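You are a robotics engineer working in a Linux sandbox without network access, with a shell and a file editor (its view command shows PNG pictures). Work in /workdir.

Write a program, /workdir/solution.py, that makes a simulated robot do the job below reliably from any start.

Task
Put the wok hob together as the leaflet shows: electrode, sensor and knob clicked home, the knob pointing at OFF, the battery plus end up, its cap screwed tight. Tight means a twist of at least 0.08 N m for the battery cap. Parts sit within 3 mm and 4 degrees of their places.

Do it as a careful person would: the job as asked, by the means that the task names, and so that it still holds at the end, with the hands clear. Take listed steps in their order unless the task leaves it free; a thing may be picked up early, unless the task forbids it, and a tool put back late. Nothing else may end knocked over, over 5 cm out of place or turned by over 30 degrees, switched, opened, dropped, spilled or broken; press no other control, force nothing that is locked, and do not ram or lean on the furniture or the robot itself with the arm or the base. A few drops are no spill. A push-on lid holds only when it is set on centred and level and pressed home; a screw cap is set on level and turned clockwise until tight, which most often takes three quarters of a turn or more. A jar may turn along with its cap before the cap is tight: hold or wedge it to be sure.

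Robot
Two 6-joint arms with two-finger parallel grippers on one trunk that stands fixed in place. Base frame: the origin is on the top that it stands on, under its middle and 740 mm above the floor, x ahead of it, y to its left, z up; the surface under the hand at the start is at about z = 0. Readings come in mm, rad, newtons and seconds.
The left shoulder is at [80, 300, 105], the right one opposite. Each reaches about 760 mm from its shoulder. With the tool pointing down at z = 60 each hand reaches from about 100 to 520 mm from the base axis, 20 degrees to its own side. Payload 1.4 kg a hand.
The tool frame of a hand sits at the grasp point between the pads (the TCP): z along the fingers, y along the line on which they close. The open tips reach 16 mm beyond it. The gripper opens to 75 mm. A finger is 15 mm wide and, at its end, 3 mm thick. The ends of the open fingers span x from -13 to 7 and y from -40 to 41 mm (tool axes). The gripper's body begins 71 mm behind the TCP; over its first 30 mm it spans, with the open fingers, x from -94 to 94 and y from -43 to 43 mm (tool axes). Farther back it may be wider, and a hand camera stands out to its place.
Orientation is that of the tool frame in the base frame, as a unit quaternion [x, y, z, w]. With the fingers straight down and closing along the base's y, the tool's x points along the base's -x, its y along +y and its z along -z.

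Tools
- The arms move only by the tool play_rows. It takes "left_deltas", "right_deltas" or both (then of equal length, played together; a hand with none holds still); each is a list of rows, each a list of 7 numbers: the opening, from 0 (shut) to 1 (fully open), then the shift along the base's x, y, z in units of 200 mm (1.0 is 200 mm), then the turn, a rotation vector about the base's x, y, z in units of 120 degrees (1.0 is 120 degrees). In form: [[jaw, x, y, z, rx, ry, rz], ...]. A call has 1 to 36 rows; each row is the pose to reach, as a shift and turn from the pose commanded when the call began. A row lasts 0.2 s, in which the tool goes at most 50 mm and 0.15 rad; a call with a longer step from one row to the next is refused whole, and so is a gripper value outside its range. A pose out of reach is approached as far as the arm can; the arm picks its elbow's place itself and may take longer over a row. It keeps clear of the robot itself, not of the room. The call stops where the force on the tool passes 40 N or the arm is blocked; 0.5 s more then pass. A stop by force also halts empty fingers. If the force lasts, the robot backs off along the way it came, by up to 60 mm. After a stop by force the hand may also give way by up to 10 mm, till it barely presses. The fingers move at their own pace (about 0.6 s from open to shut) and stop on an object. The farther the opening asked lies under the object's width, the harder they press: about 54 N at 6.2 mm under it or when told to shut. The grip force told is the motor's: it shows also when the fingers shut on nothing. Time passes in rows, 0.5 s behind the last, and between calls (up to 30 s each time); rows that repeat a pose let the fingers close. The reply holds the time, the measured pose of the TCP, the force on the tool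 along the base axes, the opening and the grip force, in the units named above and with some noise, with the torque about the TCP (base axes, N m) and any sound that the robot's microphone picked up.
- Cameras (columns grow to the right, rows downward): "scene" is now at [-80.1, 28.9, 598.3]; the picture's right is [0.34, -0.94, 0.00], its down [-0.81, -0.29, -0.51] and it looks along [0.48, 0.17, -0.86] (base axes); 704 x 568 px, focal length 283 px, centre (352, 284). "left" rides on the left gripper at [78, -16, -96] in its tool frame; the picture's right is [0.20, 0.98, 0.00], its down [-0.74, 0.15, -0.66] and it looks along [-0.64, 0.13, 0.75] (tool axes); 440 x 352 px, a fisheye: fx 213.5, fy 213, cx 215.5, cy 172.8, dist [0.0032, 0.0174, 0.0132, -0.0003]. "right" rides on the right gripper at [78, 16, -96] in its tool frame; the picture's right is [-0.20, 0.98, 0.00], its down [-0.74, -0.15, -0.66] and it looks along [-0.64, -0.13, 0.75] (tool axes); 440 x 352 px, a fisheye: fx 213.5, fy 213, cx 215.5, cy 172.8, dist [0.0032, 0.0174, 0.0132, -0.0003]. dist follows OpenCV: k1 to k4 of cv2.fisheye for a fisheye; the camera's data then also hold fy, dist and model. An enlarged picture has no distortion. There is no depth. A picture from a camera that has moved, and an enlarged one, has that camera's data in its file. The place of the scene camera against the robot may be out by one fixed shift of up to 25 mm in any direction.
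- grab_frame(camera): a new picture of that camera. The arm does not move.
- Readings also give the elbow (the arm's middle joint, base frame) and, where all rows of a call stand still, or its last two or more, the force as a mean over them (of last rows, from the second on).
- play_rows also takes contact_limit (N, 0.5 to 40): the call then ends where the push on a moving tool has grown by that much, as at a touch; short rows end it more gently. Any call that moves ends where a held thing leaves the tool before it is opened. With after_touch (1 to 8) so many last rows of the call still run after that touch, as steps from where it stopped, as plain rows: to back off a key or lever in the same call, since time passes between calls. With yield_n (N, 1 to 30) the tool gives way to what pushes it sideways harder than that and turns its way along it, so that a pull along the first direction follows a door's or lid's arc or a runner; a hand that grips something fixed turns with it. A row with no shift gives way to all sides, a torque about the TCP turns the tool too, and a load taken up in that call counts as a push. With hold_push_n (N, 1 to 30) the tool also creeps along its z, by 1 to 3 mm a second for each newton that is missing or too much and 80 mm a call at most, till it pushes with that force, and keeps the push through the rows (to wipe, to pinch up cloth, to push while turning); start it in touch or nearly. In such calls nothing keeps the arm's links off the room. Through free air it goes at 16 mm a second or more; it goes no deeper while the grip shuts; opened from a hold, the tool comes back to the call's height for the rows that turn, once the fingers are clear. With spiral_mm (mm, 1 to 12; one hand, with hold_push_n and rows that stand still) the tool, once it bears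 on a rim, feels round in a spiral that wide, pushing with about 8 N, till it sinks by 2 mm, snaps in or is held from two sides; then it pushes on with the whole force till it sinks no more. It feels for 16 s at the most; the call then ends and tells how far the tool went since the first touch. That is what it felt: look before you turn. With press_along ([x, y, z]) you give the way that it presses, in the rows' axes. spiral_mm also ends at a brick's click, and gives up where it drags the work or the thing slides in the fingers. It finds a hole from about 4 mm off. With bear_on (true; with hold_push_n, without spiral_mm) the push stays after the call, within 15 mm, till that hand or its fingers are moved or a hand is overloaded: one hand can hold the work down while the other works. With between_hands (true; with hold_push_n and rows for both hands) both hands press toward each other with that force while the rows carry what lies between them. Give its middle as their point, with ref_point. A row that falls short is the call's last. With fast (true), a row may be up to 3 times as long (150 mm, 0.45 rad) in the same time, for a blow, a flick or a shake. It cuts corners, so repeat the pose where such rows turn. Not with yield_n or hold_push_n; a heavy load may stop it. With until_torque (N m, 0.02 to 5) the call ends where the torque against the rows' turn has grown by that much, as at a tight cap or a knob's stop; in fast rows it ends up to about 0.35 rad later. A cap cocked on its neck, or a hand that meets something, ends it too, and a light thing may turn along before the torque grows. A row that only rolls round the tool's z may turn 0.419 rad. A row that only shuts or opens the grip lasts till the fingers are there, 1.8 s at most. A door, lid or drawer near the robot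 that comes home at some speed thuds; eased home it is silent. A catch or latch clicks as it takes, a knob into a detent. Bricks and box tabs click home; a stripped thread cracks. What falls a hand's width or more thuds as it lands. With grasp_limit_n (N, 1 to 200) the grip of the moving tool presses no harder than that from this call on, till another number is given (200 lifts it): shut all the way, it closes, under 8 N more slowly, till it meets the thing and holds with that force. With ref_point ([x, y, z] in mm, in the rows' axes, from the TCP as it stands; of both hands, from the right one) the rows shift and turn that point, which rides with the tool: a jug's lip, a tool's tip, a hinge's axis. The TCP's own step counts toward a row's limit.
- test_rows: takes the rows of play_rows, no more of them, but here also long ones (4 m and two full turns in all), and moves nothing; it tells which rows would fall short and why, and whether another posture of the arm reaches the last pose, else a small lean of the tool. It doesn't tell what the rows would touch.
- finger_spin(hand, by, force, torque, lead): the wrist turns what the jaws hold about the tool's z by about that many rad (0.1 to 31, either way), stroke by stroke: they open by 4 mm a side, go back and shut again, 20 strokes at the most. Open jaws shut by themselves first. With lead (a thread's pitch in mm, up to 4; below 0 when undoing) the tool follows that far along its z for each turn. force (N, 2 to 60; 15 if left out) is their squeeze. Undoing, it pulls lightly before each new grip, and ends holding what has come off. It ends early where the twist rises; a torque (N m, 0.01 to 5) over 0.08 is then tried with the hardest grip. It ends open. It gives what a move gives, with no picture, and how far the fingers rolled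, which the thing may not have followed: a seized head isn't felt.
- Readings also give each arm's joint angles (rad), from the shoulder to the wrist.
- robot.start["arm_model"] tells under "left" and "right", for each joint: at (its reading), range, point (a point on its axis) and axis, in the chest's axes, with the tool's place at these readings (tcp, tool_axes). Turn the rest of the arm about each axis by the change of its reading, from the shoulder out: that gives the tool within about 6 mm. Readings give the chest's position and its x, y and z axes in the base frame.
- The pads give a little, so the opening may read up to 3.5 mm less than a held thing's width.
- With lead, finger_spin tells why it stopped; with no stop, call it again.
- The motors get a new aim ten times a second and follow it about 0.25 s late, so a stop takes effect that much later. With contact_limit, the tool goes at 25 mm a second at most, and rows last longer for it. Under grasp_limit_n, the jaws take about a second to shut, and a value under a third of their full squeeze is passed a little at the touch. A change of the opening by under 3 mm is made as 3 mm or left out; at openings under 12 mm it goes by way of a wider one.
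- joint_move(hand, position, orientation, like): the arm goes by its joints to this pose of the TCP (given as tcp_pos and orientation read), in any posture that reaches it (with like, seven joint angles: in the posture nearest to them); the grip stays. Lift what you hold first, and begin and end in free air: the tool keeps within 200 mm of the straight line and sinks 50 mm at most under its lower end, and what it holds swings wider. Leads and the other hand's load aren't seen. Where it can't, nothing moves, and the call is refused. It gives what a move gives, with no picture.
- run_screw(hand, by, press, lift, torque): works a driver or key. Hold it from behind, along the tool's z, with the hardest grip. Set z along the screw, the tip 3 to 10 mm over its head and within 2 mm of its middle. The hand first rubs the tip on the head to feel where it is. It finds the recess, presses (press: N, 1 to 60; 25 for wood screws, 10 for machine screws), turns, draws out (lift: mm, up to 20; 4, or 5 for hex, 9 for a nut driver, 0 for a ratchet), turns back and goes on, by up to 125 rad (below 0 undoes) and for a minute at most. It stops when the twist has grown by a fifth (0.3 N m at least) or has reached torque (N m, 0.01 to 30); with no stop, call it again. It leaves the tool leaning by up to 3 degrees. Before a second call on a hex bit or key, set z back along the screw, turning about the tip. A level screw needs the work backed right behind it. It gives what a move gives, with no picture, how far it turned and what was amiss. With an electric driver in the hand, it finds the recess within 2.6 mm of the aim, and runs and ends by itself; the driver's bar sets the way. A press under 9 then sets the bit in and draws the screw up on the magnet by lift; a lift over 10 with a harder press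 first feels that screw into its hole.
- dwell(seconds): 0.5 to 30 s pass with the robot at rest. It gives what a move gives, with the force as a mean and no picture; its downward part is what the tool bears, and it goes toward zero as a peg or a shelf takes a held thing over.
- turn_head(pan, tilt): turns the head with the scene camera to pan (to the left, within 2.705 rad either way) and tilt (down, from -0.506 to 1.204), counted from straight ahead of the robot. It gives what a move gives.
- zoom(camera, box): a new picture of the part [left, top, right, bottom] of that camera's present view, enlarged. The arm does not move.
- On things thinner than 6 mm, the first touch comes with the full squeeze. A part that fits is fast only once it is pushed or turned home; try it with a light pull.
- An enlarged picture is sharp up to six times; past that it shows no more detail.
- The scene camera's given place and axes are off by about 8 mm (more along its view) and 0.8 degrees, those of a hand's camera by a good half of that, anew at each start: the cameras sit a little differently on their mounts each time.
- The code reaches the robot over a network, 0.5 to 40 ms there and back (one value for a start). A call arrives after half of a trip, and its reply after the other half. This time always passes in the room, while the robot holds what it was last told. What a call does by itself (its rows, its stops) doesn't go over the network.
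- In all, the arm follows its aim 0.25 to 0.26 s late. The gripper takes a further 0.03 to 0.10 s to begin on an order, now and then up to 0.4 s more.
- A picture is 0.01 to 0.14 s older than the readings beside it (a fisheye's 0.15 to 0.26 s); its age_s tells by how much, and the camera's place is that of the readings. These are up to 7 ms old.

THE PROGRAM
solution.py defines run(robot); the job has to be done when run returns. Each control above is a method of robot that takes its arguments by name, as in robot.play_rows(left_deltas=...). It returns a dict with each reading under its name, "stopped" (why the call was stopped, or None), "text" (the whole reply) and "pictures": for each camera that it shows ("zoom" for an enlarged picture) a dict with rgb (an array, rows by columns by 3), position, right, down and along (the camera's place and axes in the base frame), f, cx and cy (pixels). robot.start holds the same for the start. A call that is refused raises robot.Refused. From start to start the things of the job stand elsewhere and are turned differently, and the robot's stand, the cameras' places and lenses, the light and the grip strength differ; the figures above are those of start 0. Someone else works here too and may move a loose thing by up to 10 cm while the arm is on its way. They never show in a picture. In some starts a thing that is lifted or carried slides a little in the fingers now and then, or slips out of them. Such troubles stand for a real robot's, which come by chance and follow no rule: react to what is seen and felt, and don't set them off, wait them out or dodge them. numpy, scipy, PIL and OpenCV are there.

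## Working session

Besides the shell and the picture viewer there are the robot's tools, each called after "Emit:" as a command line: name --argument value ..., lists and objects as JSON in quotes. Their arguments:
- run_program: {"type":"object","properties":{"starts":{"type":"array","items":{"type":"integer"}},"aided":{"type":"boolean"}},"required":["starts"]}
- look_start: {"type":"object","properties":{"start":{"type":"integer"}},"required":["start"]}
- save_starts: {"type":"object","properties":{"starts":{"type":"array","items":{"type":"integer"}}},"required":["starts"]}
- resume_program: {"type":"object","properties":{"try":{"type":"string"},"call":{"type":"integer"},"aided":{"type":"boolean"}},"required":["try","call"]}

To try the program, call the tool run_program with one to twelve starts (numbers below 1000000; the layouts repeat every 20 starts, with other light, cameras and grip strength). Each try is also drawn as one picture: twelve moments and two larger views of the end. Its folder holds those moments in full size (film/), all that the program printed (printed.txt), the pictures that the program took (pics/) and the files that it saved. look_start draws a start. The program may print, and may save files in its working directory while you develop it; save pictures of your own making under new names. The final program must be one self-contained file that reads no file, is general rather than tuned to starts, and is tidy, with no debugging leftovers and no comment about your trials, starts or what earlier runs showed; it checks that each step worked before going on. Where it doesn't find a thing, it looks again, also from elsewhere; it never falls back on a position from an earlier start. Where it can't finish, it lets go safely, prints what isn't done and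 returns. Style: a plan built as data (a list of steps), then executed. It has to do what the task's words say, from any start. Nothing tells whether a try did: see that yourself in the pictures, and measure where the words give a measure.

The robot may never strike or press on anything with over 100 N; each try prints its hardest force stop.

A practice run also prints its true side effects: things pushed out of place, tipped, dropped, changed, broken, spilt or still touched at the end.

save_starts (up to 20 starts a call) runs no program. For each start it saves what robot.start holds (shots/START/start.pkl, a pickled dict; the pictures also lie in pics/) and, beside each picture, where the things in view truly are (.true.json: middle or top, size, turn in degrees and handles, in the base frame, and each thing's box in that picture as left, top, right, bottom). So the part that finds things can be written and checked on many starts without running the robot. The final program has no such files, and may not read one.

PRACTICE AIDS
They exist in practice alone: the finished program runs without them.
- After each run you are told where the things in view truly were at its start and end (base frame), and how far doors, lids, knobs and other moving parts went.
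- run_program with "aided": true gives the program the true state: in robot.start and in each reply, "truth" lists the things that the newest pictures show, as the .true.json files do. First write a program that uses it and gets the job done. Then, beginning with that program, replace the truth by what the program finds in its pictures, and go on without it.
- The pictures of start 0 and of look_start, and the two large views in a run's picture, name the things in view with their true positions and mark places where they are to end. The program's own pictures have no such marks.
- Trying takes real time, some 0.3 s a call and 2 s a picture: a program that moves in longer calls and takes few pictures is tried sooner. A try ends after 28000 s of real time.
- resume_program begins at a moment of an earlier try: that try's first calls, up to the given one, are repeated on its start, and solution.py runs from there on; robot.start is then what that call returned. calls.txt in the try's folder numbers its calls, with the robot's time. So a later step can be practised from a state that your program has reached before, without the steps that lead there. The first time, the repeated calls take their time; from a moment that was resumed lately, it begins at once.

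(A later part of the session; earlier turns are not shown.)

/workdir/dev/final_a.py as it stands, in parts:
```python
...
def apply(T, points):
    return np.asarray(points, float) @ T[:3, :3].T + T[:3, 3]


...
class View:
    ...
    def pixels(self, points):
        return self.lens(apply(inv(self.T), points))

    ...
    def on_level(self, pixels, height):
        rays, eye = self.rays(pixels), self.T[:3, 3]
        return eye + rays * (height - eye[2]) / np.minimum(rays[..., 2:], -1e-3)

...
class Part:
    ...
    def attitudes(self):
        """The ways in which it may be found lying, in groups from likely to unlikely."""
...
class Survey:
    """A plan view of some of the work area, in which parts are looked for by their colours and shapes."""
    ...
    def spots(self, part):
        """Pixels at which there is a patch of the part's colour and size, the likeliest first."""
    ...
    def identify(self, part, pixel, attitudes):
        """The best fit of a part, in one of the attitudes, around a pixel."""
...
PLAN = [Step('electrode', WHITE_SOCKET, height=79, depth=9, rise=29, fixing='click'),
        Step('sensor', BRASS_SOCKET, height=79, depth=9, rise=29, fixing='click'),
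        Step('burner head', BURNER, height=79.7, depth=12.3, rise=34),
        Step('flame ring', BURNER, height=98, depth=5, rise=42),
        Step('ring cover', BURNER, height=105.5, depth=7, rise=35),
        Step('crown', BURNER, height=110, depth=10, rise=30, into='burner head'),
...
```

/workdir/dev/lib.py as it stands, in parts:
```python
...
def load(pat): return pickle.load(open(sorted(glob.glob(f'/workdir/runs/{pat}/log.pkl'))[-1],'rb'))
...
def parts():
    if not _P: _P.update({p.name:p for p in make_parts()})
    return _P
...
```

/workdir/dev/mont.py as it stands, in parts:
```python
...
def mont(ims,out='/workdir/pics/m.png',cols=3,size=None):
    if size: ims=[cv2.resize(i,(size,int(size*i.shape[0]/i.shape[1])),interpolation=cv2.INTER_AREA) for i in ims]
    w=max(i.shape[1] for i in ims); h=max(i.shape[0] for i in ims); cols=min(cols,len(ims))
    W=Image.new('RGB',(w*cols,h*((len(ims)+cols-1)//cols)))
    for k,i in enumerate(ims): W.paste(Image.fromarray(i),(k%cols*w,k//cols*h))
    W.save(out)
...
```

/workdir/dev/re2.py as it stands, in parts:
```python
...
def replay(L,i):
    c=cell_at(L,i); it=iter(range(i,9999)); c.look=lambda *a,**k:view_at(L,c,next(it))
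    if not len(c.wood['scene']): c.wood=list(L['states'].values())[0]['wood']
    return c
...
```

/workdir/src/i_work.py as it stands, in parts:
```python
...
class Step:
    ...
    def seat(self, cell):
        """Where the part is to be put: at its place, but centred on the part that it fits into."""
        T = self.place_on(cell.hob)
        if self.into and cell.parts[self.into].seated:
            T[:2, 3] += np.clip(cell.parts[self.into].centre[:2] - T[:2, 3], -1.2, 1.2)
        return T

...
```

```bash
cd /workdir; sed -n 243,260p runs/026_start84/notes.txt | cut -c1-200; cd dev; cat sh2.py; python3 sh2.py 400 4 026_start84 '153,154,160,161,164,165,166,167,' ; cat ../src/c_vision.py
```

```text
[692s c415 v149] settle 2 [0.6  0.17 1.7 ] [-0.17 -0.27  0.11]
[694s c417 v151] measure ring cover [149, 150] 0.84 [ 98. 104.] [113.2 119. ] x [ 0.32  0.4  -1.41] [-0.04 -0.01 -0.  ] cam [ 0.83  0.04 -0.52]
[694s c417 v151] true None [ 35.29   0.11 130.54] 0.24
[703s c427 v151] settle 9 [-0.4   0.25 -0.18] [ 0.02  0.02 -0.06]
[704s c429 v153] measure ring cover [151, 152] 0.91 [111. 109.] [115.4 118.8] x [-0.47 -0.12  0.96] [ 0.09 -0.07 -0.  ] cam [ 0.44 -0.32 -0.02]
[704s c429 v153] true None [ 35.18  -0.37 123.84] 0.11
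[705s c430 v153]   h 9.64 11.47 [-0.97 -0.74] [-0.    0.24 -0.19] [4.2, -1.8, 0.2]
[706s c431 v153]   h 8.14 10.54 [-0.46  0.57] [-0.01  0.19  0.  ] [2.2, 0.6, -1.2]
[707s c432 v153]   h 6.64 7.92 [-0.15  0.41] [-0.04  0.12 -0.  ] [0.6, -0.3, -1.5]
[708s c433 v153]   h 5.14 6.92 [-0.83  0.35] [ 0.    0.24 -0.06] [0.5, -0.8, -1.7]
[709s c434 v153]   h 3.64 6.50 [-1.35  0.66] [ 0.06  0.38 -0.05] [0.9, -0.8, -0.9]
[711s c435 v153]   h 2.14 6.36 [-1.33  1.21] [0.1  0.58 0.05] [0.9, -0.3, 1.0]
[713s c436 v153]   h 0.64 6.28 [-1.46  0.91] [ 0.14  0.54 -0.02] [1.2, -1.0, -0.4]
[716s c437 v153]   F 4 [-3.39  0.98  1.2   0.    1.01 -0.26] [0.0, 1.0, -1.9] [0.12, -0.01, -0.01]
[721s c438 v153]   F 3 [-2.54  1.36  0.12  0.15  0.68  0.61] [-0.4, 0.3, 1.8] [0.11, 0.11, 0.06]
[728s c443 v153] settle 0 [-0.06  0.92 -0.97] [0.59 0.6  0.03]
[730s c445 v155] measure ring cover [153, 154] 0.92 [109. 117.] [116.4 120. ] x [-2.94  0.2   0.05] [-0.08  0.05 -0.  ] cam [ 0.22 -0.87  0.09]
[731s c445 v155] measure ring cover [153, 154] 0.66 [ 91. 100.] [136.2 143.2] x [ 0.01 -0.   -0.18] [-0.   -0.12  0.  ] cam [ 0.23 -0.78  0.09]
from lib import *
import sys,lib
ims=[]; lib.mont=lambda i,cols: ims.extend(i)
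size,cols=map(int,sys.argv[1:3])
for run,ids in zip(sys.argv[3::2],sys.argv[4::2]): show(load(run),eval(ids),size)
mont(ims,cols=cols)
# ---------------------------------------------------------------- pictures and edge fitting

class View:
    """A picture with its lens; `told` is the camera's pose as read, `T` the best guess of the true one."""

    def __init__(self, picture, camera):
        self.camera = camera
        self.rgb = np.asarray(picture['rgb'], np.float32)
        self.size = np.array(self.rgb.shape[1::-1])
        self.focal = np.array([picture['f'], picture.get('fy', picture['f'])], float)
        self.centre = np.array([picture['cx'], picture['cy']], float) - 0.5
        self.bend = picture.get('dist') if picture.get('model') == 'fisheye' else None
        u, _, vt = np.linalg.svd(np.array([picture['right'], picture['down'], picture['along']], float).T)
        self.T = self.told = pose(u @ vt, picture['position'])
        self.smooth = cv2.GaussianBlur(self.rgb, (0, 0), 0.7)

    def stretch(self, angle):
        return 1 + sum(k * angle ** (2 * i + 2) for i, k in enumerate(self.bend))

    def lens(self, p):
        """Pixels of points given in the camera's frame."""
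        if self.bend is None:
            return p[..., :2] / np.maximum(p[..., 2:], 1e-3) * self.focal + self.centre
        r = norm(p[..., :2], axis=-1, keepdims=True) + 1e-9
        angle = np.arctan2(r, p[..., 2:])
        return p[..., :2] / r * angle * self.stretch(angle) * self.focal + self.centre

    def pixels(self, points):
        return self.lens(apply(inv(self.T), points))

    def rays(self, pixels):
        p = (np.asarray(pixels, float) - self.centre) / self.focal
        ahead = np.ones(p.shape[:-1] + (1,))
        if self.bend is not None:
            angle = r = norm(p, axis=-1, keepdims=True) + 1e-9
            for _ in range(8):
                angle = r / self.stretch(angle)
            p, ahead = p / r * np.sin(angle), np.cos(angle)
        return unit(np.concatenate([p, ahead], -1)) @ self.T[:3, :3].T

    def on_level(self, pixels, height):
        rays, eye = self.rays(pixels), self.T[:3, 3]
        return eye + rays * (height - eye[2]) / np.minimum(rays[..., 2:], -1e-3)

    def shrunk(self, by):
        return cv2.resize(self.smooth, None, fx=1 / by, fy=1 / by, interpolation=cv2.INTER_AREA)

    def shows(self, pixels, margin=3):
        inside = ((pixels > margin) & (pixels < self.size - 1 - margin)).all(-1)
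        if self.bend is not None:
            inside &= norm((pixels - self.centre) / self.focal, axis=-1) < 1.02
        return inside


def stitch(views, low, high, scale=2.0):
    """One view straight down, at scale pixels a mm from corner low to corner high, made of views from one place."""
    eye = views[0].T[:3, 3]
    width, height = (np.subtract(high, low)[::-1] * scale).astype(int)
    cx, cy = (high - eye[:2])[::-1] * scale
    picture = dict(rgb=np.zeros((height, width, 3), np.float32), f=scale * eye[2], cx=cx, cy=cy,
                   right=-Y, down=-X, along=-Z, position=eye)
    blank, best = View(picture, None), np.zeros((height, width), np.float32)
    for view in views:
        marks = np.float32([(3, 3), (5, 3), (5, 5), (3, 5)] * view.size / 8)
        warp = cv2.getPerspectiveTransform(marks, np.float32(blank.pixels(eye + 100 * view.rays(marks))))
        inland = np.float32(np.minimum.outer(*(np.bartlett(n) for n in view.size[::-1])))
        inland, rgb = (cv2.warpPerspective(image, warp, (width, height)) for image in (inland, view.rgb))
        better = inland > best
        picture['rgb'][better], best[better] = rgb[better], inland[better]
    return View(picture, views[0].camera)


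def grid(low, high, counts):
    """The middles of so many equal cells between two corners."""
    return np.stack(np.meshgrid(*(np.linspace(a, b, 2 * n + 1)[1::2] for a, b, n in zip(low, high, counts))), -1)


def sample(image, pixels):
    pixels = np.asarray(pixels, np.float32)
    return cv2.remap(image, pixels[..., 0], pixels[..., 1], cv2.INTER_LINEAR, borderMode=cv2.BORDER_REPLICATE)


def grain(image):
    """Two maps that tell the direction of the edges in an image, much alike for weak and strong ones."""
    image = np.log(cv2.GaussianBlur(image, (0, 0), 0.8) + 40)
    gx, gy = cv2.Sobel(image, -1, 1, 0) / 8, cv2.Sobel(image, -1, 0, 1) / 8
    size = (gx * gx + gy * gy).sum(2) + 0.025 ** 2
    return [cv2.GaussianBlur(f.sum(2) / size, (0, 0), 0.8) for f in (gx * gx - gy * gy, 2 * gx * gy)]


def shifted_sums(image, pixels, weights, reach):
    """The weighted sum of an image over some pixels, for each shift of them by up to reach."""
    steps = np.arange(-reach, reach + 1)
    u, v = (np.clip(p.astype(int)[:, None] + steps, 0, n - 1) for p, n in zip(pixels.T, image.shape[::-1]))
    return np.tensordot(np.float32(weights), image[v[:, :, None], u[:, None]], 1)


def peaks(score, apart):
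    """The pixels at which a map is highest within so many pixels, the highest first."""
    v, u = np.nonzero(score == cv2.dilate(score, np.ones((2 * apart + 1, 2 * apart + 1))))
    return np.stack([u, v], 1)[np.argsort(-score[v, u])]


class Trace:
    """The edges of some solids that a view shows, and the picture's edges that lie near them."""

    def __init__(self, view, solids, T, blockers=(), spacing=5.0):
        """T and the blockers' poses are in the camera's frame."""
        self.view, self.things = view, [(solids, T), *blockers]
        eye = inv(T)[:3, 3]
        edges = []
        for solid in solids:
            step = spacing * max(norm(solid.centre - eye), 60) / view.focal[0]
            edges += solid.edges(eye, lambda length: int(min(length / step, 30 + length / step / 4, 220) + 0.5))
        points, along, outline = map(np.concatenate, zip(*edges))
        p = apply(T, points)
        keep = np.flatnonzero(view.shows(view.lens(p)) & (p[:, 2] > 15))
        p = p[keep]
        keep = keep[(cast(self.things, np.zeros(3), unit(p))[0] > norm(p, axis=1) - 0.4)
                    & (norm(np.cross(along[keep] @ T[:3, :3].T, unit(p)), axis=1) > 0.25)]
        self.points, self.along, self.outline = points[keep], along[keep], outline[keep]
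        self.at = view.lens(apply(T, self.points))
        self.tangent = unit(view.lens(apply(T, self.points + 0.05 * self.along)) - self.at)
        self.normal = self.tangent[:, ::-1] * [1, -1]

    def search(self, reach):
        """Finds the strongest picture edges across each model edge, within reach pixels."""
        self.offsets, self.strength = np.zeros((2, len(self.at), 4))
        if not len(self.at):
            return
        steps = np.arange(-int(reach) - 2, int(reach) + 3)
        line = self.at[:, None] + steps[:, None] * self.normal[:, None]
        colour = sum(sample(self.view.smooth, line + k * self.tangent[:, None]) for k in (-1.5, 0, 1.5)) / 3
        slope = norm(colour[:, 2:] - colour[:, :-2], axis=2)
        a, b, c = slope[:, :-2], slope[:, 1:-1], slope[:, 2:]
        contrast = (b - 3) / (colour[:, 2:-2].mean(2) + 50)
        strength = np.where((b > a) & (b >= c) & (contrast > 0.025), contrast / (np.abs(contrast) + 0.12), 0)
        place = steps[2:-2] + 0.5 * (a - c) / np.minimum(a - 2 * b + c, -1e-6)
        best = np.argsort(-strength, axis=1)[:, :4]
        self.strength = np.take_along_axis(strength, best, 1)
        self.offsets = np.where(self.strength > 0, np.take_along_axis(place, best, 1), 1e3)

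    def across(self, T):
        return ((self.view.lens(apply(T, self.points)) - self.at) * self.normal).sum(1)

    def match(self, across, scale):
        """The miss of each edge point against its likeliest picture edge, and the weight of that pairing."""
        miss = self.offsets - across[:, None]
        weight = self.strength / (1 + (miss / scale) ** 2) ** 2
        rows, best = np.arange(len(miss)), weight.argmax(1)
        return miss[rows, best], weight[rows, best]

    def support(self):
        """For each edge point, whether the picture has an edge there."""
        self.search(3)
        return ((np.abs(self.offsets) < 1.2) & (self.strength > 0.22)).any(1)

    def tally(self):
        """How many outline points the picture bears out, of how many, and how far all the edges speak for the pose.

        Outline points between like paints are less missed."""
        borne = self.support()
        missed = self.outline & ~borne
        paints = np.array([solid.paint for solids, _ in self.things for solid in solids] + [None])
        rays = (self.view.rays((self.at + side * self.normal)[missed]) @ self.view.T[:3, :3] for side in (-2, 2))
        alike = np.equal(*(paints[cast(self.things, np.zeros(3), side)[1]] for side in rays))
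        return (self.outline & borne).sum(), self.outline.sum() - 0.6 * alike.sum(), (borne - 0.3).sum()

    def agreement(self, grain, shrink, reach):
        """How well the edges lie along the grain of the shrunk picture, for each shift of up to reach of its pixels."""
        nx, ny = self.normal.T
        return sum(shifted_sums(field, (self.at + 0.5) / shrink, weights, reach)
                   for field, weights in zip(grain, (nx * nx - ny * ny, 2 * nx * ny))) / max(len(nx), 1)

    def slides(self, reach, count=1):
        """The shifts in the picture, up to reach pixels, at which the edges match best."""
        shrink = max(1.0, reach / 30)
        reach = int(np.ceil(reach / shrink))
        score = self.agreement(grain(self.view.shrunk(shrink)), shrink, reach)
        return [(peak - reach) * shrink for peak in peaks(score, 2)[:count]]


@dataclass
class Sight:
    """Solids expected in a view. place(x) is their pose in the camera's frame for the unknowns x."""
    view: View
    solids: list
    place: object
    blockers: object = lambda x: ()
    weight: float = 1.0
    scale: float = 1.0      # pixels for each unit of the reach of a search


@dataclass
class Fit:
    x: np.ndarray
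    spread: np.ndarray
    borne: np.ndarray       # for each sight, how many of the expected outline points the picture bears out
    counts: np.ndarray
    evidence: np.ndarray

    @property
    def share(self):
        return self.borne.sum() / max(self.counts.sum(), 1)


EDGE_NOISE = 1.0


def fit_edges(sights, prior, start=None, reaches=(10, 5, 3)):
    """Finds the unknowns (zero on average, with covariance or deviations prior) that lay the models on the pictures."""
    prior = np.asarray(prior, float)
    stiffness = np.diag(prior ** -2.0) if prior.ndim == 1 else np.linalg.inv(prior)
    x = np.zeros(len(prior)) if start is None else np.array(start, float)
    for reach in reaches:
        traces = [Trace(s.view, s.solids, s.place(x), s.blockers(x)) for s in sights]
        slopes = []
        for s, trace in zip(sights, traces):
            trace.search(max(3, reach * s.scale))
            slopes.append(np.stack([trace.across(s.place(x + step)) for step in 1e-5 * np.eye(len(x))], 1) / 1e-5)
        step = np.zeros(len(x))
        for narrow in np.geomspace(0.6, 0.2, 8):
            A, b = stiffness.copy(), -stiffness @ (x + step)
            for s, trace, J in zip(sights, traces, slopes):
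                miss, weight = trace.match(J @ step, max(0.8, narrow * max(3, reach * s.scale)))
                weight = weight * s.weight / EDGE_NOISE ** 2
                A, b = A + J.T @ (J * weight[:, None]), b + J.T @ (weight * miss)
            step += np.linalg.solve(A, b)
        x = x + step
    tallies = [Trace(s.view, s.solids, s.place(x), s.blockers(x)).tally() for s in sights]
    return Fit(x, np.linalg.inv(A), *np.transpose(tallies))
```

View /workdir/pics/m.png

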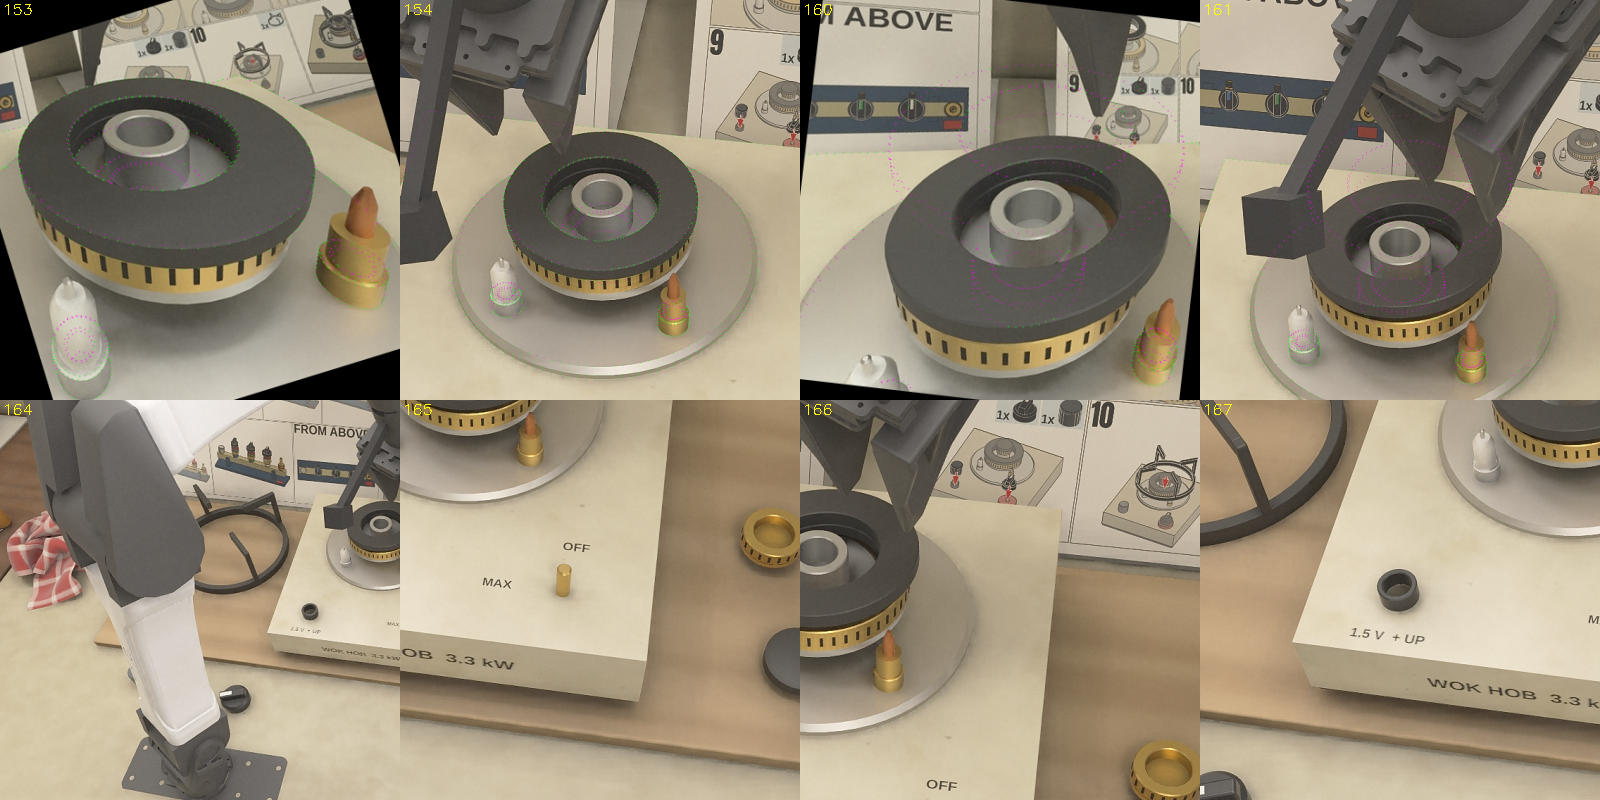

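```bash
cd /workdir/dev; cat > f1.py <<'EOF'
from re2 import *
L=load('026_start84')
c=replay(L,165); p=c.parts['ring cover']; st=[x for x in PLAN if x.part==p.name][0]; p.seat=st.seat(c)
S=list(L['states'].values()); ls=[s['parts']['ring cover'][1] for s in S][-1]; print(ls)
s=Survey(c,'scene',ls,190)
sp=s.spots(p); print(sp,[s.view.on_level(x,118) for x in sp], s.view.pixels(np.array([30,-3,118.])))
for px in sp+[s.view.pixels(np.array([30,-3,118.]))]:
  for A in p.attitudes():
    q,T=s.identify(p,px,A); print(px,q,None if T is None else (apply(T,p.middle),T[:3,2]))
im=s.view.rgb.astype(np.uint8); u=cv2.resize(s.unexplained,im.shape[1::-1]); k=cv2.resize(s.paints['black'],im.shape[1::-1])
mont([im,np.uint8(np.stack([u*255,k*255,k*255],-1))],cols=2)
EOF
python3 f1.py
```

```text
[ 35.12  -2.2  144.99]
[array([342, 226])] [array([-12.34,  -6.22, 118.  ])] [333.95 120.27]
[342 226] 0.06015561930138781 (array([-15.7 , -10.94, 126.95]), array([ 0.  , -0.02, -1.  ]))
[342 226] -0.0002762857062148828 (array([-20.5 , -15.91, 138.06]), array([ 0.8 ,  0.6 , -0.02]))
[342 226] 0.03978765367247181 (array([ -9.77, -11.79, 133.56]), array([ 0.34, -0.34, -0.87]))
[333.95 120.27] 0.9577352941176471 (array([ 35.94,  -2.39, 112.79]), array([0.06, 0.07, 1.  ]))
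[333.95 120.27] 1.0081176470588233 (array([ 29.99,  -3.33, 118.48]), array([0.08, 0.07, 0.99]))
[333.95 120.27] 0.9577352941176471 (array([ 35.94,  -2.39, 112.79]), array([0.06, 0.07, 1.  ]))
```

View /workdir/pics/m.png

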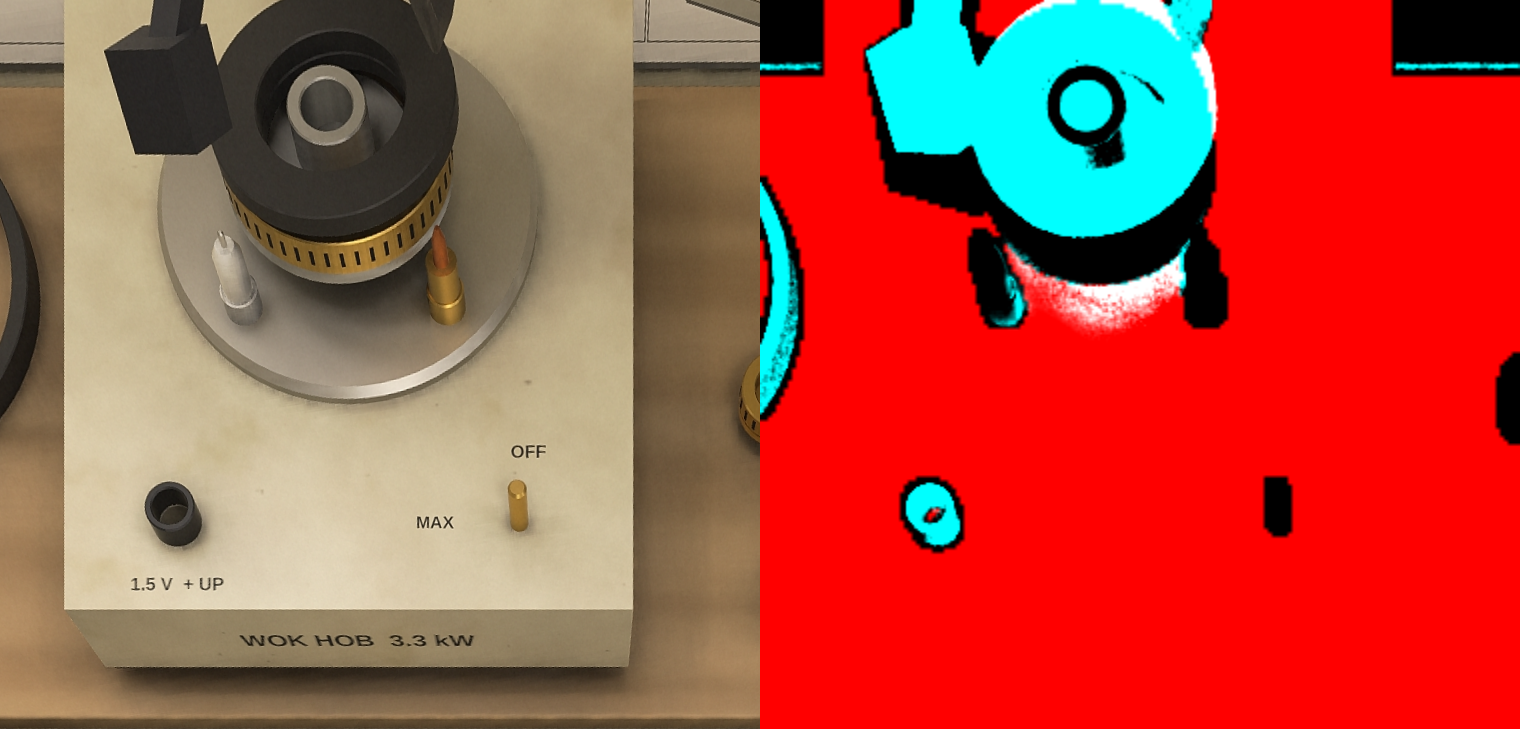

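```bash
cd /workdir; cat src/y_dev.py dev/mk.sh dev/fin.sh dev/sub.py; grep -n "knob\|TROUBLE\|squeeze" runs/026_start93/notes.txt | cut -c1-200 | head -40; cat src/d_arm.py
```

```text
import time as _time, pickle as _pickle
_T0=_time.time(); _LOG=dict(calls=[],views=[],notes=[]); _CELL=[]
def note(*a):
    with np.printoptions(precision=2,suppress=True,linewidth=250):
        s=' '.join(f'{x:.2f}' if isinstance(x,(float,np.floating)) else str(x) for x in a)
    s=f"[{_time.time()-_T0:.0f}s c{len(_LOG['calls'])} v{len(_LOG['views'])}] "+s
    _LOG['notes'].append(s)
    if _CELL: open('notes.txt','a').write(s+'\n')
    else: print(s)
def _hook():
    call,look,init=Link.call,Cell.look,Cell.__init__
    def call2(self,name,**kw):
        t=_time.time(); r=call(self,name,**kw)
        _LOG['calls'].append(dict(name=name,kw=kw,wall=_time.time()-t,r={k:v for k,v in r.items() if k!='pictures'}))
        if r.get('pictures'): self.lastpic=list(r['pictures'].values())[-1]
        if r.get('truth'): self.truth={**getattr(self,'truth',{}),**{t['name']:t for t in r['truth']}}
        extra=[l for l in r['text'].split('\n') if not l.startswith(('time','left_','right_','left joints','right joints','chest','head')) and 'times; it has' not in l and l!='taken' and 'stops so far' not in l and l.strip()]
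        if extra or r.get('stopped'): note('   >',name,r.get('stopped'),extra)
        return r
    def look2(self,camera,*a,**kw):
        v=look(self,camera,*a,**kw)
        if v is not None:
            p=dict(self.link.lastpic); p['rgb']=cv2.imencode('.png',np.asarray(p['rgb']))[1]
            v.id=len(_LOG['views'])
            _LOG['views'].append(dict(pic=p,cam=camera,T=v.T.copy(),trim=v.trim.copy(),call=len(_LOG['calls']),tag=getattr(self,'tag',''),parts={k:None if x.T is None else x.T.copy() for k,x in self.parts.items()},
              arms={h:dict(q=x.q,tool=x.tool,opening=x.opening,errors=x.errors.copy(),stand=x.stand,mount=x.mount(),load=x.load and (x.load.name,x.load.in_hand.copy())) for h,x in self.arms.items()}))
        return v
    def init2(self,robot):
        init(self,robot)
        if type(robot).__name__=='Robot': _CELL.append(self)
        _LOG['start']=robot.start; self.link.truth={t['name']:t for t in robot.start.get('truth') or []}
    Link.call,Cell.look,Cell.__init__=call2,look2,init2
_hook()
_NAMES={'spark electrode':'electrode','flame sensor':'sensor','burner head':'burner head','flame ring':'flame ring','ring cover':'ring cover','inner flame crown':'crown','inner flame cover':'crown cover','knob collar':'collar','hob battery':'battery','hob knob':'knob','battery cap':'battery cap','wok stand':'wok stand'}
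def _true(name):
    tr=_CELL[0].link.truth if _CELL else {}
    k=[k for k,v in _NAMES.items() if v==name][0]
    if k not in tr: return None
    W=np.array([372,[t for t in _LOG['start']['truth'] if t['name']=='flame ring'][0]['centre'][1]+338,0.])
    return np.array(tr[k]['centre'])-W,tr[k]['yaw'],tr[k]['tilt'],tr[k]['foot_top_z']
def _save():
    if _CELL: _LOG['fixes']={h:a.fixes for h,a in _CELL[0].arms.items()}
    note('wall in calls',sum(c['wall'] for c in _LOG['calls']),'cpu',_time.process_time())
    _pickle.dump(_LOG,open('log.pkl','wb'))
def _state(c,**more):
    return dict(arms={n:{k:_pickle.loads(_pickle.dumps(v)) for k,v in vars(a).items() if k in('errors','spread','stand','trim','bias','aim','jaw','told_mount')} for n,a in c.arms.items()},hob=c.hob,parts={n:(p.T,p.last_seen,p.seated) for n,p in c.parts.items()},scene=c.lenses['scene'].T,wood=c.wood,**more)
def _resume(robot,run,key='state',n=None):
    L=_pickle.load(open(f'/workdir/runs/{run}/log.pkl','rb')); S=L[key] if n is None else L[key][n]
    now=robot.start; robot.start=L['start']; c=Cell(robot)
    c.link.call('dwell',seconds=.5)
    for h,d in S['arms'].items(): vars(c.arms[h]).update(d)
    for k,(T,ih,se) in S['parts'].items(): p=c.parts[k]; p.T,p.last_seen,p.seated,p.fast=T,ih,se,se and k in('electrode','sensor','knob','battery cap')
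    c.lenses['scene'].T=S['scene']; c.wood=S['wood']
    return c,S
#!/bin/bash
cat /workdir/src/[a-y]_*.py $1 > /workdir/solution.py
#!/bin/bash
cat /workdir/src/[a-j]_*.py | grep -v '# dev$' > /workdir/solution.py
python -m py_compile /workdir/solution.py && rm -rf /workdir/__pycache__
grep -nE '\bnote\(|_LOG|_true|\.tag\b' /workdir/solution.py
wc -l /workdir/solution.py; awk 'length>125{print FILENAME": "FNR": "length}' /workdir/solution.py
def sub(f,a,b,n=1):
    f='/workdir/src/'+f if '/' not in f else f
    s=open(f).read(); assert a in s,(f,a); open(f,'w').write(s.replace(a,b,n))
def between(f,a,b,new):
    f='/workdir/src/'+f if '/' not in f else f
    s=open(f).read(); i=s.index(a); j=s.index(b,i+1) if b else len(s); open(f,'w').write(s[:i]+new+s[j:])
25:[135s c66 v46] found knob 0 0.96 [-185.92  143.93   13.46] 0.37 true None
33:[170s c69 v49] squeeze left 12.40 0.22 [-1.   -0.69 -0.23 -0.14  0.08  0.86]
34:[174s c69 v49] squeeze left 35 0.45 [ 0.44 -1.   -1.   -0.89  0.32 -1.  ]
35:[176s c69 v49] squeeze right 12.40 -0.40 [ 0.64  0.97 -0.43  0.34 -0.24 -0.79]
36:[177s c69 v49] squeeze right 35 0.84 [-0.78  0.22 -0.32  0.07 -0.05 -0.93]
219:[606s c382 v136] TROUBLE the left arm was halted: stopped in row 7 (left hand): the held thing left the tool; the commanded pose is now the measured one
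238:[645s c419 v149] TROUBLE the left arm was halted: stopped in row 7 (left hand): the held thing left the tool; the commanded pose is now the measured one
423:[1123s c762 v247] squeeze left 38 -0.10 [-0.26  0.15  0.78  0.32  0.85 -0.09]
424:[1125s c762 v247] squeeze right 38 -0.25 [-0.56  0.28  0.37 -0.05 -0.84  0.8 ]
425:[1132s c762 v247] knob cost 14.25 [('L', -13, 38, 4.6, [-235.0, -25.0, 0.0]), ('R', 15, 38, 1.1, '')]
426:[1148s c766 v250] measure knob [247, 248, 249] 0.00 [0. 0. 0.] [195.   84.8  66.8] x [0.83 0.34 0.06] [ 0.04 -0.07 -0.04] cam [-0.36  0.35  0.57]
427:[1149s c766 v250] measure knob [247, 248, 249] 0.02 [0. 0. 6.] [160.2  88.8  68. ] x [ 0.22 -0.04  0.01] [0.   0.02 0.06] cam [-0.42  0.34  0.76]
428:[1150s c766 v250] measure knob [247, 248, 249] 0.05 [5. 4. 6.] [156.6  71.4  61.4] x [-0.2   1.31  0.08] [-0.04 -0.03 -1.09] cam [-0.5   0.36  0.93]
429:[1151s c766 v250] measure knob [247, 248, 249] 0.01 [0. 0. 2.] [158.8  88.8  66.8] x [ 0.29 -0.11  0.  ] [-0.02 -0.04 -0.02] cam [-0.45  0.35  0.79]
431:[1151s c766 v250] TROUBLE the knob is not where it was
434:[1159s c773 v257] found knob 0 1.09 [-243.61  150.88   13.49] 0.44 true None
435:[1167s c773 v257] squeeze left 38 -1.48 [-0.14 -0.5   0.66 -0.23  0.03  0.13]
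436:[1167s c773 v257] squeeze right 38 -2.13 [ 0.8   0.22 -0.17 -0.27 -0.54 -0.38]
437:[1172s c773 v257] TROUBLE no hold brings the knob to its seat
440:[1187s c780 v264] found knob 0 1.09 [-243.6   150.88   13.48] 0.56 true None
441:[1193s c780 v264] squeeze left 38 -1.41 [-0.52 -0.42 -0.05 -0.06 -0.06  0.02]
442:[1193s c780 v264] squeeze right 38 -2.11 [ 0.65 -0.14 -0.1  -0.27 -0.36 -0.47]
443:[1197s c780 v264] TROUBLE no hold brings the knob to its seat
446:[1212s c787 v271] found knob 0 1.10 [-243.59  150.88   13.48] 0.55 true None
447:[1218s c787 v271] squeeze left 38 -1.41 [-1.   -0.61  0.02 -0.08 -0.09 -0.15]
448:[1219s c787 v271] squeeze right 38 -2.11 [ 0.65 -0.14 -0.1  -0.27 -0.36 -0.47]
449:[1223s c787 v271] TROUBLE no hold brings the knob to its seat
452:[1235s c794 v278] found knob 0 1.11 [-243.59  150.88   13.48] 0.54 true None
453:[1244s c794 v278] squeeze left 38 -1.53 [-0.6  -0.1   0.53 -0.34  0.11 -0.12]
454:[1244s c794 v278] squeeze right 38 -2.12 [ 0.42 -0.14  0.14 -0.4  -0.35 -0.49]
455:[1248s c794 v278] TROUBLE no hold brings the knob to its seat
458:[1261s c801 v285] found knob 0 1.09 [-248.85  143.84   13.87] 178.92 true None
459:[1275s c801 v285] squeeze left 38 -1.71 [-0.33  0.02 -0.32 -0.85  0.21 -0.61]
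460:[1275s c801 v285] squeeze right 38 -2.10 [-0.68  0.35  0.24  0.53 -0.15  0.17]
461:[1284s c801 v285] TROUBLE no hold brings the knob to its seat
464:[1302s c808 v292] found knob 0 1.11 [-243.61  150.88   13.48] 0.49 true None
465:[1307s c808 v292] squeeze left 38 -1.51 [-0.34 -0.31 -0.67 -0.31 -0.36  0.03]
466:[1307s c808 v292] squeeze right 38 -2.11 [ 0.65 -0.14 -0.1  -0.27 -0.36 -0.47]
467:[1310s c808 v292] TROUBLE no hold brings the knob to its seat
470:[1320s c815 v299] found knob 0 1.09 [-243.58  150.88   13.48] 0.56 true None
# ---------------------------------------------------------------- arms

class Trouble(Exception):
    """A step that didn't work out."""


MISHAPS = (Trouble, ValueError, cv2.error)      # the last two: a picture or a posture with which nothing can be computed


def link(axis, angle, shift):
    """Poses that shift and then turn about one of their own axes, for an array of angles."""
    T = np.zeros(np.shape(angle) + (4, 4))
    i, j = (axis + 1) % 3, (axis + 2) % 3
    T[..., axis, axis] = T[..., 3, 3] = 1
    T[..., i, i] = T[..., j, j] = np.cos(angle)
    T[..., j, i], T[..., i, j], T[..., :3, 3] = np.sin(angle), -np.sin(angle), shift
    return T


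def place(frames, points):
    """The points as carried by each of many frames."""
    return np.asarray(points, float) @ np.swapaxes(frames[..., :3, :3], -1, -2) + frames[..., None, :3, 3]


class Kinematics:
    """An arm's links, and the errors between its readings and its true pose, learnt from its camera's views."""

    JOINTS, AXES = [0, 1, 3, 4, 5, 6], (2, 1, 1, 1, 0, 2)
    SHOULDER, UPPER, FORE, WRIST, TOOL = (20, 0, 105), 264, (-60, 0, 245.1), 74.1, np.array([44.1, 0, 166.25])
    MASSES = ((1, 1.47, (0, 0, 132)), (2, 0.98, (-30, 0, 122)), (3, 0.47, (-28, 0, 52)), (4, 0.4, (0, 0, 35)),
              (5, 0.75, (9, 0, 71)))
    BASE, ZERO, SAG, MOUNT = (slice(i, i + 6) for i in range(0, 24, 6))

    def __init__(self, hand, start):
        self.hand, self.side = hand, 1 if hand == 'right' else -1
        model = start['arm_model'][hand]
        self.low, self.high = np.array(model['range'])[self.JOINTS].T
        self.foot = np.array([*model['point'][0][:2], 0.0])
        self.signs = np.array([self.side, 1, 1, 1, self.side, self.side])
        self.told_mount = inv(self.told_pose(start)) @ View(start['pictures'][hand], hand).told
        self.stand = self.trim = np.eye(4)
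        self.usual = np.zeros(24)
        self.usual[self.SAG] = np.array([0.04, 0.04, 0.02, 0.25, 0.25, 0.25]) * DEG
        self.doubt = np.diag(np.r_[20, 20, 4, np.array([0.5, 0.8, 1, 0.7, 0.6, 1, 3, 2, 1.5]) * DEG,
                                   np.array([0.01, 0.03, 0.05, 0.15, 0.2, 0.2]) * DEG,
                                   5, 5, 5, np.full(3, 0.7 * DEG)] ** 2)
        self.errors, self.spread, self.fixes = self.usual.copy(), self.doubt, []

    def told_pose(self, reading):
        return pose(Rotation.from_quat(reading[self.hand + '_orientation']).as_matrix(), reading[self.hand + '_tcp_pos'])

    def chain(self, q, T=np.eye(4)):
        """The frames of the six links and of the tool, for one or many sets of joint angles."""
        angles = (q - [0, 0, 0, 0, np.pi / 2, 0]) * self.signs
        frames = []
        for i, shift in enumerate((self.foot, self.SHOULDER, Z * self.UPPER, self.FORE, Z * self.WRIST, 0)):
            T = T @ link(self.AXES[i], angles[..., i], shift)
            frames.append(T)
        return frames + [T @ pose(p=self.TOOL)]

    def jacobian(self, frames):
        axes = np.array([f[:3, a] for f, a in zip(frames, self.AXES)]) * self.signs[:, None]
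        return np.vstack([np.cross(axes, [frames[6][:3, 3] - f[:3, 3] for f in frames[:6]]).T, axes.T])

    def weight_torque(self, q):
        frames, torque = self.chain(q), np.zeros(np.shape(q))
        for k, mass, centre in self.MASSES:
            centre = place(frames[k], [centre])[..., 0, :]
            for i in range(1, k + 1):
                arm, axis = centre - frames[i][..., :3, 3], frames[i][..., :3, self.AXES[i]]
                torque[..., i] += 0.00981 * mass * (arm[..., 0] * axis[..., 1] - arm[..., 1] * axis[..., 0])
        return torque * self.signs

    def base(self, errors=None):
        """The robot's base frame in the world, as this arm has it."""
        errors = self.errors if errors is None else errors
        return self.trim @ self.stand @ pose(p=self.foot) @ nudge(errors[self.BASE]) @ pose(p=-self.foot)

    def frames(self, q, errors=None, torque=None):
        """The true frames in the world for joint angles as read."""
        errors = self.errors if errors is None else errors
        torque = self.weight_torque(q) if torque is None else torque
        return self.chain(q + errors[self.ZERO] + errors[self.SAG] * torque, self.base(errors))

    def mount(self, errors=None):
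        return self.told_mount @ nudge((self.errors if errors is None else errors)[self.MOUNT])

    def ideal_joints(self, T):
        R = T[..., :3, :3]
        wrist = T[..., :3, 3] - R @ self.TOOL - self.foot
        yaw = np.arctan2(wrist[..., 1], wrist[..., 0])
        R = link(2, -yaw, 0)[..., :3, :3] @ R
        pitch = np.arctan2(R[..., 0, 2], R[..., 2, 2]) % (2 * np.pi)
        out = np.hypot(wrist[..., 0], wrist[..., 1]) - self.SHOULDER[0] - self.WRIST * np.sin(pitch)
        up = wrist[..., 2] - self.SHOULDER[2] - self.WRIST * np.cos(pitch)
        fore = norm(self.FORE)
        with np.errstate(invalid='ignore'):
            bend = np.arccos((out ** 2 + up ** 2 - self.UPPER ** 2 - fore ** 2) / (2 * self.UPPER * fore))
        lift = np.arctan2(out, up) - np.arctan2(fore * np.sin(bend), self.UPPER + fore * np.cos(bend))
        elbow = bend - np.arctan2(self.FORE[0], self.FORE[2])
        angles = [yaw, lift, elbow, pitch - lift - elbow, -np.arcsin(np.clip(R[..., 1, 2], -1, 1)),
                  np.arctan2(R[..., 1, 0], R[..., 1, 1])]
        return np.stack(angles, -1) * self.signs + [0, 0, 0, 0, np.pi / 2, 0]

    def joints(self, T):
        """The readings at which the tool truly has the world pose T; not a number where it is out of reach."""
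        q = self.ideal_joints(inv(self.base()) @ T) - self.errors[self.ZERO]
        return q - self.errors[self.SAG] * self.weight_torque(q)

    def slack(self, q):
        """How far the arm is from its joints' stops, from a straight elbow and from having its wrist over its foot."""
        low = np.maximum(self.low, [-9, -9, 0.45, -9, 0.25, -9])
        high = np.minimum(self.high, [9, 9, 9, 9, np.pi - 0.25, 9])
        pitch = np.cumsum(q[..., 1:4], -1)
        out = np.sin(pitch) @ [self.UPPER, self.FORE[2], self.WRIST] + np.cos(pitch[..., 1]) * self.FORE[0]
        return np.nan_to_num(np.minimum(np.minimum(q - low, high - q).min(-1), (out - 55) / 150), nan=-1.0)

    def camera_slopes(self, q):
        """The camera's poses at the joint angles q, and how they change, in their own frames, with each error."""
        torque = self.weight_torque(q)
        poses = [self.frames(q, e, torque)[6] @ self.mount(e) for e in self.errors + 1e-6 * np.eye(25, 24, -1)]
        change = np.linalg.inv(poses[0]) @ np.array(poses[1:]) / 1e-6
        return poses[0], np.moveaxis(change[..., (0, 1, 2, 2, 0, 1), (3, 3, 3, 1, 2, 0)], 0, -1)

    def learn(self):
        """Fits the errors to all camera poses measured so far; poses that disagree with the rest count less."""
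        q, seen, weights = (np.array(v) for v in zip(*self.fixes))
        stiffness, self.trim = np.linalg.inv(self.doubt), np.eye(4)
        for turn in range(4):
            poses, J = self.camera_slopes(q)
            miss = np.array([gap(np.eye(4), inv(a) @ b) for a, b in zip(poses, seen)])
            trust = 1 / (1 + (turn > 1) * np.einsum('ni,nij,nj->n', miss, weights, miss) / 20)
            JW = np.swapaxes(J, 1, 2) @ (weights * trust[:, None, None])
            self.spread = np.linalg.inv(stiffness + (JW @ J).sum(0))
            self.errors = self.errors + self.spread @ (np.einsum('nij,nj->i', JW, miss)
                                                       - stiffness @ (self.errors - self.usual))


class Arm(Kinematics):
    """An arm's state, its bulk and its moves."""

    # Balls that cover the links: link, first centre, last centre, number, radius.
    LINK_BALLS = ((0, (5, 0, 25), (15, 0, 105), 3, 47), (1, (0, 0, 50), (0, 0, 170), 4, 30),
                  (1, (0, 0, 210), (0, 0, 264), 2, 48), (2, (-55, 0, 55), (-60, 0, 245), 6, 37),
                  (3, (-65, 0, 35), (-70, 0, 74), 2, 42), (5, (0, 0, 0), (0, 0, 50), 3, 34))

    STIFFNESS = np.array([80, 80, 80, 10, 10, 10])      # of the motors, N m a radian

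    def __init__(self, link_to, hand, start):
        super().__init__(hand, start)
        self.link = link_to
        self.aim, self.jaw, self.halted = self.told_pose(start), FULL_OPENING, False
        self.load, self.force, self.bias = None, np.zeros(3), np.zeros(6)
        self.radii = np.concatenate([[r] * n for *_, n, r in self.LINK_BALLS])
        self.stalk, self.skins = np.linspace((-20, 0, -135), apply(self.told_mount, -12 * Z), 7), {}
        for fine, tip, rest in ((True, 4, 12), (False, 14, 26)):
            self.skins[fine] = (np.vstack([skin(FINGER[:1], tip), skin(FINGER[1:], rest)]),
                                np.vstack([skin(PALM[:1], 1.4 * rest), self.stalk,
                                           apply(self.told_mount, skin([CAMERA_CASE], rest))]))

    def read(self, name):
        return self.link.reading[f'{self.hand}_{name}']

    @property
    def opening(self):
        return float(self.read('opening'))

    @property
    def q(self):
        """The joint angles as read, sharpened by the finer reading of the tool's place."""
        q = np.array(self.read('joint angles'))[self.JOINTS]
        frames = self.chain(q)
        J, weight = self.jacobian(frames), np.repeat([0.1, 0.0007], 3) ** -2
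        miss = gap(frames[6], self.told_pose(self.link.reading))
        return q + np.linalg.solve(J.T @ (J * weight[:, None]) + np.eye(6) / 0.0004 ** 2, J.T @ (weight * miss))

    @property
    def tool(self):
        q = self.q
        return self.frames(q, torque=self.weight_torque(q) - self.strain(q))[6]

    def balls(self, frames):
        return np.concatenate([place(frames[k], np.linspace(a, b, n)) for k, a, b, n, _ in self.LINK_BALLS], -2)

    def hand_points(self, opening, fine):
        finger, rest = self.skins[fine]
        return np.vstack([apply(T, finger) for T in finger_poses(opening)] + [rest])

    def gripper(self, tool):
        return [(FINGER, tool @ T) for T in finger_poses(self.opening)] + [(PALM, tool)]

    def bulk(self):
        """The arm as things that hide others from a camera."""
        frames = self.frames(self.q)
        things = [([CAMERA_CASE], frames[6] @ self.mount())] + self.gripper(frames[6])
        for k, a, b, _, r in (*self.LINK_BALLS[:-1], (6, self.stalk[0], self.stalk[-2], 0, 10)):
            way = np.subtract(b, a)
            things.append(([tube(0, 0.9 * r, -0.7 * r, norm(way) + 0.7 * r, None)],
                           frames[k] @ pose(rot(swing(Z, unit(way))), a)))
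        return things

    def play(self, poses):
        """Plays tool poses given in the frame of the readings."""
        for i in range(0, len(poses), 36):
            rows = [[self.jaw / FULL_OPENING, *gap(self.aim, T) / np.repeat([200, 120 * DEG], 3)]
                    for T in poses[i:i + 36]]
            reply = self.link.call('play_rows', **{self.hand + '_deltas': np.array(rows).tolist()})
            halt = reply['stopped'] or ''.join(re.findall('out of reach.*', reply['text']))
            if halt:
                self.aim, self.force, self.bias, self.halted = self.told_pose(reply), np.zeros(3), np.zeros(6), True
                raise Trouble(f'the {self.hand} arm was halted: {halt}')
            self.aim = poses[i:i + 36][-1]

    def reset(self):
        """Forgets local corrections. At rest in free air, the arm also shows where a halt has left its aim."""
        self.trim, self.force, self.bias = np.eye(4), np.zeros(3), np.zeros(6)
        if self.halted:
            self.aim, self.halted = self.chain(self.q + self.give(self.q))[6], False

    def follow(self, corners, pace=1.0, rest=1):
        """Goes straight, in joint angles, through the corners, easing in and out."""
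        corners = np.array([self.ideal_joints(self.aim), *corners])
        if not np.isfinite(corners[0]).all():
            corners[0] = self.q
        way = np.vstack([np.linspace(a, b, 24, endpoint=False) for a, b in zip(corners, corners[1:])] + [corners[-1]])
        poses = self.chain(way)[6]
        steps = [gap(a, b) for a, b in zip(poses, poses[1:])]
        rows = np.cumsum([0] + [max(norm(s[:3]) / 42, norm(s[3:]) / 0.13) / pace + 1e-9 for s in steps])
        count = int(np.ceil(rows[-1] + min(rows[-1], 2)))
        speed = np.minimum(np.minimum(np.arange(count), np.arange(count)[::-1]) + 1, 3)
        marks = np.cumsum(speed) / speed.sum() * rows[-1]
        poses = list(self.chain(np.stack([np.interp(marks, rows, a) for a in way.T], 1))[6])
        self.play(poses + poses[-1:] * rest)

    def strain(self, q):
        """The joints' torques with which the arm bears its load and pushes on what it touches."""
        frames = self.frames(q)
        forces = [(PAD, self.force)]
        if self.load is not None:
            forces.append((apply(self.load.in_hand, self.load.middle), self.load.weight * Z))
        wrench = sum(np.r_[force, np.cross(frames[6][:3, :3] @ point, force)] for point, force in forces)
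        return self.jacobian(frames).T @ wrench / 1000

    def give(self, q):
        """How far past q the motors have to be aimed, since they and the links yield to the strain."""
        return self.strain(q) * (1 / self.STIFFNESS + self.errors[self.SAG])

    def steer(self, tool, force=(0, 0, 0), rest=0, stride=10.0):
        """Goes straight to a nearby world pose of the tool, leaning on what it meets there with the given force."""
        q = self.joints(tool)
        if self.slack(q) < -0.01:
            raise Trouble(f'the {self.hand} arm is at the end of its reach')
        self.force = np.array(force, float)
        q = np.clip(q + self.bias + self.give(q), self.low + 0.005, self.high - 0.005)
        way = gap(self.aim, self.chain(q)[6])
        count = int(max(norm(way[:3]), 200 * norm(way[3:])) / stride) + 1
        poses = [moved(self.aim, *np.split(way * i / count, 2)) for i in range(1, count + 1)]
        self.play(poses + poses[-1:] * rest)

    def correct(self, miss, point):
        """Takes a miss (shift of the point, turn) into the bias with which the arm is steered."""
        frames = self.frames(self.q)
        shift = miss[:3] + np.cross(miss[3:], frames[6][:3, 3] - point)
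        J = self.jacobian(frames)
        bias = self.bias + np.linalg.solve(J, np.r_[shift, miss[3:]])
        self.bias = bias / max(1, norm(J[:3] @ bias) / 20)

    def settle(self, goal, held=np.eye(4), within=(0.5, 1.0)):
        """Brings the frame held, which rides on the tool, to goal, within so many mm sideways and upward.

        Tells what is left of the miss. It doesn't go on pushing against something that is in the way."""
        misses = []
        for leniency in np.maximum(1, 0.2 * np.arange(1, 13)):
            self.steer(goal @ inv(held))
            miss = gap(self.tool @ held, goal)
            errors = norm(miss[:2]) / within[0], abs(miss[2]) / within[1], norm(miss[3:]) / DEG / max(within[0], 1)
            if max(errors) < leniency:
                break
            misses.append(miss[:3])
            if len(misses) > 2 and norm(sum(misses[-3:])) > 12 and norm(misses[-1]) > 0.75 * norm(misses[-3]):
                break
            self.correct(0.6 * miss * min(1, 10 / norm(miss[:3])), goal[:3, 3])
        note('settle', len(misses), miss[:3], miss[3:] / DEG)  # dev
        return miss[:3]

    def grip(self, opening):
        self.jaw = float(np.clip(opening, 0, FULL_OPENING))
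        self.play([self.aim] * 2)
```

```bash
cd /workdir; ls runs/026_start93/film; cp runs/026_start93/film/11* pics/f.png
```

```text
00_0s.png
01_22s.png
02_69s.png
03_109s.png
04_141s.png
05_198s.png
06_256s.png
07_355s.png
08_439s.png
09_544s.png
10_760s.png
11_820s.png
```

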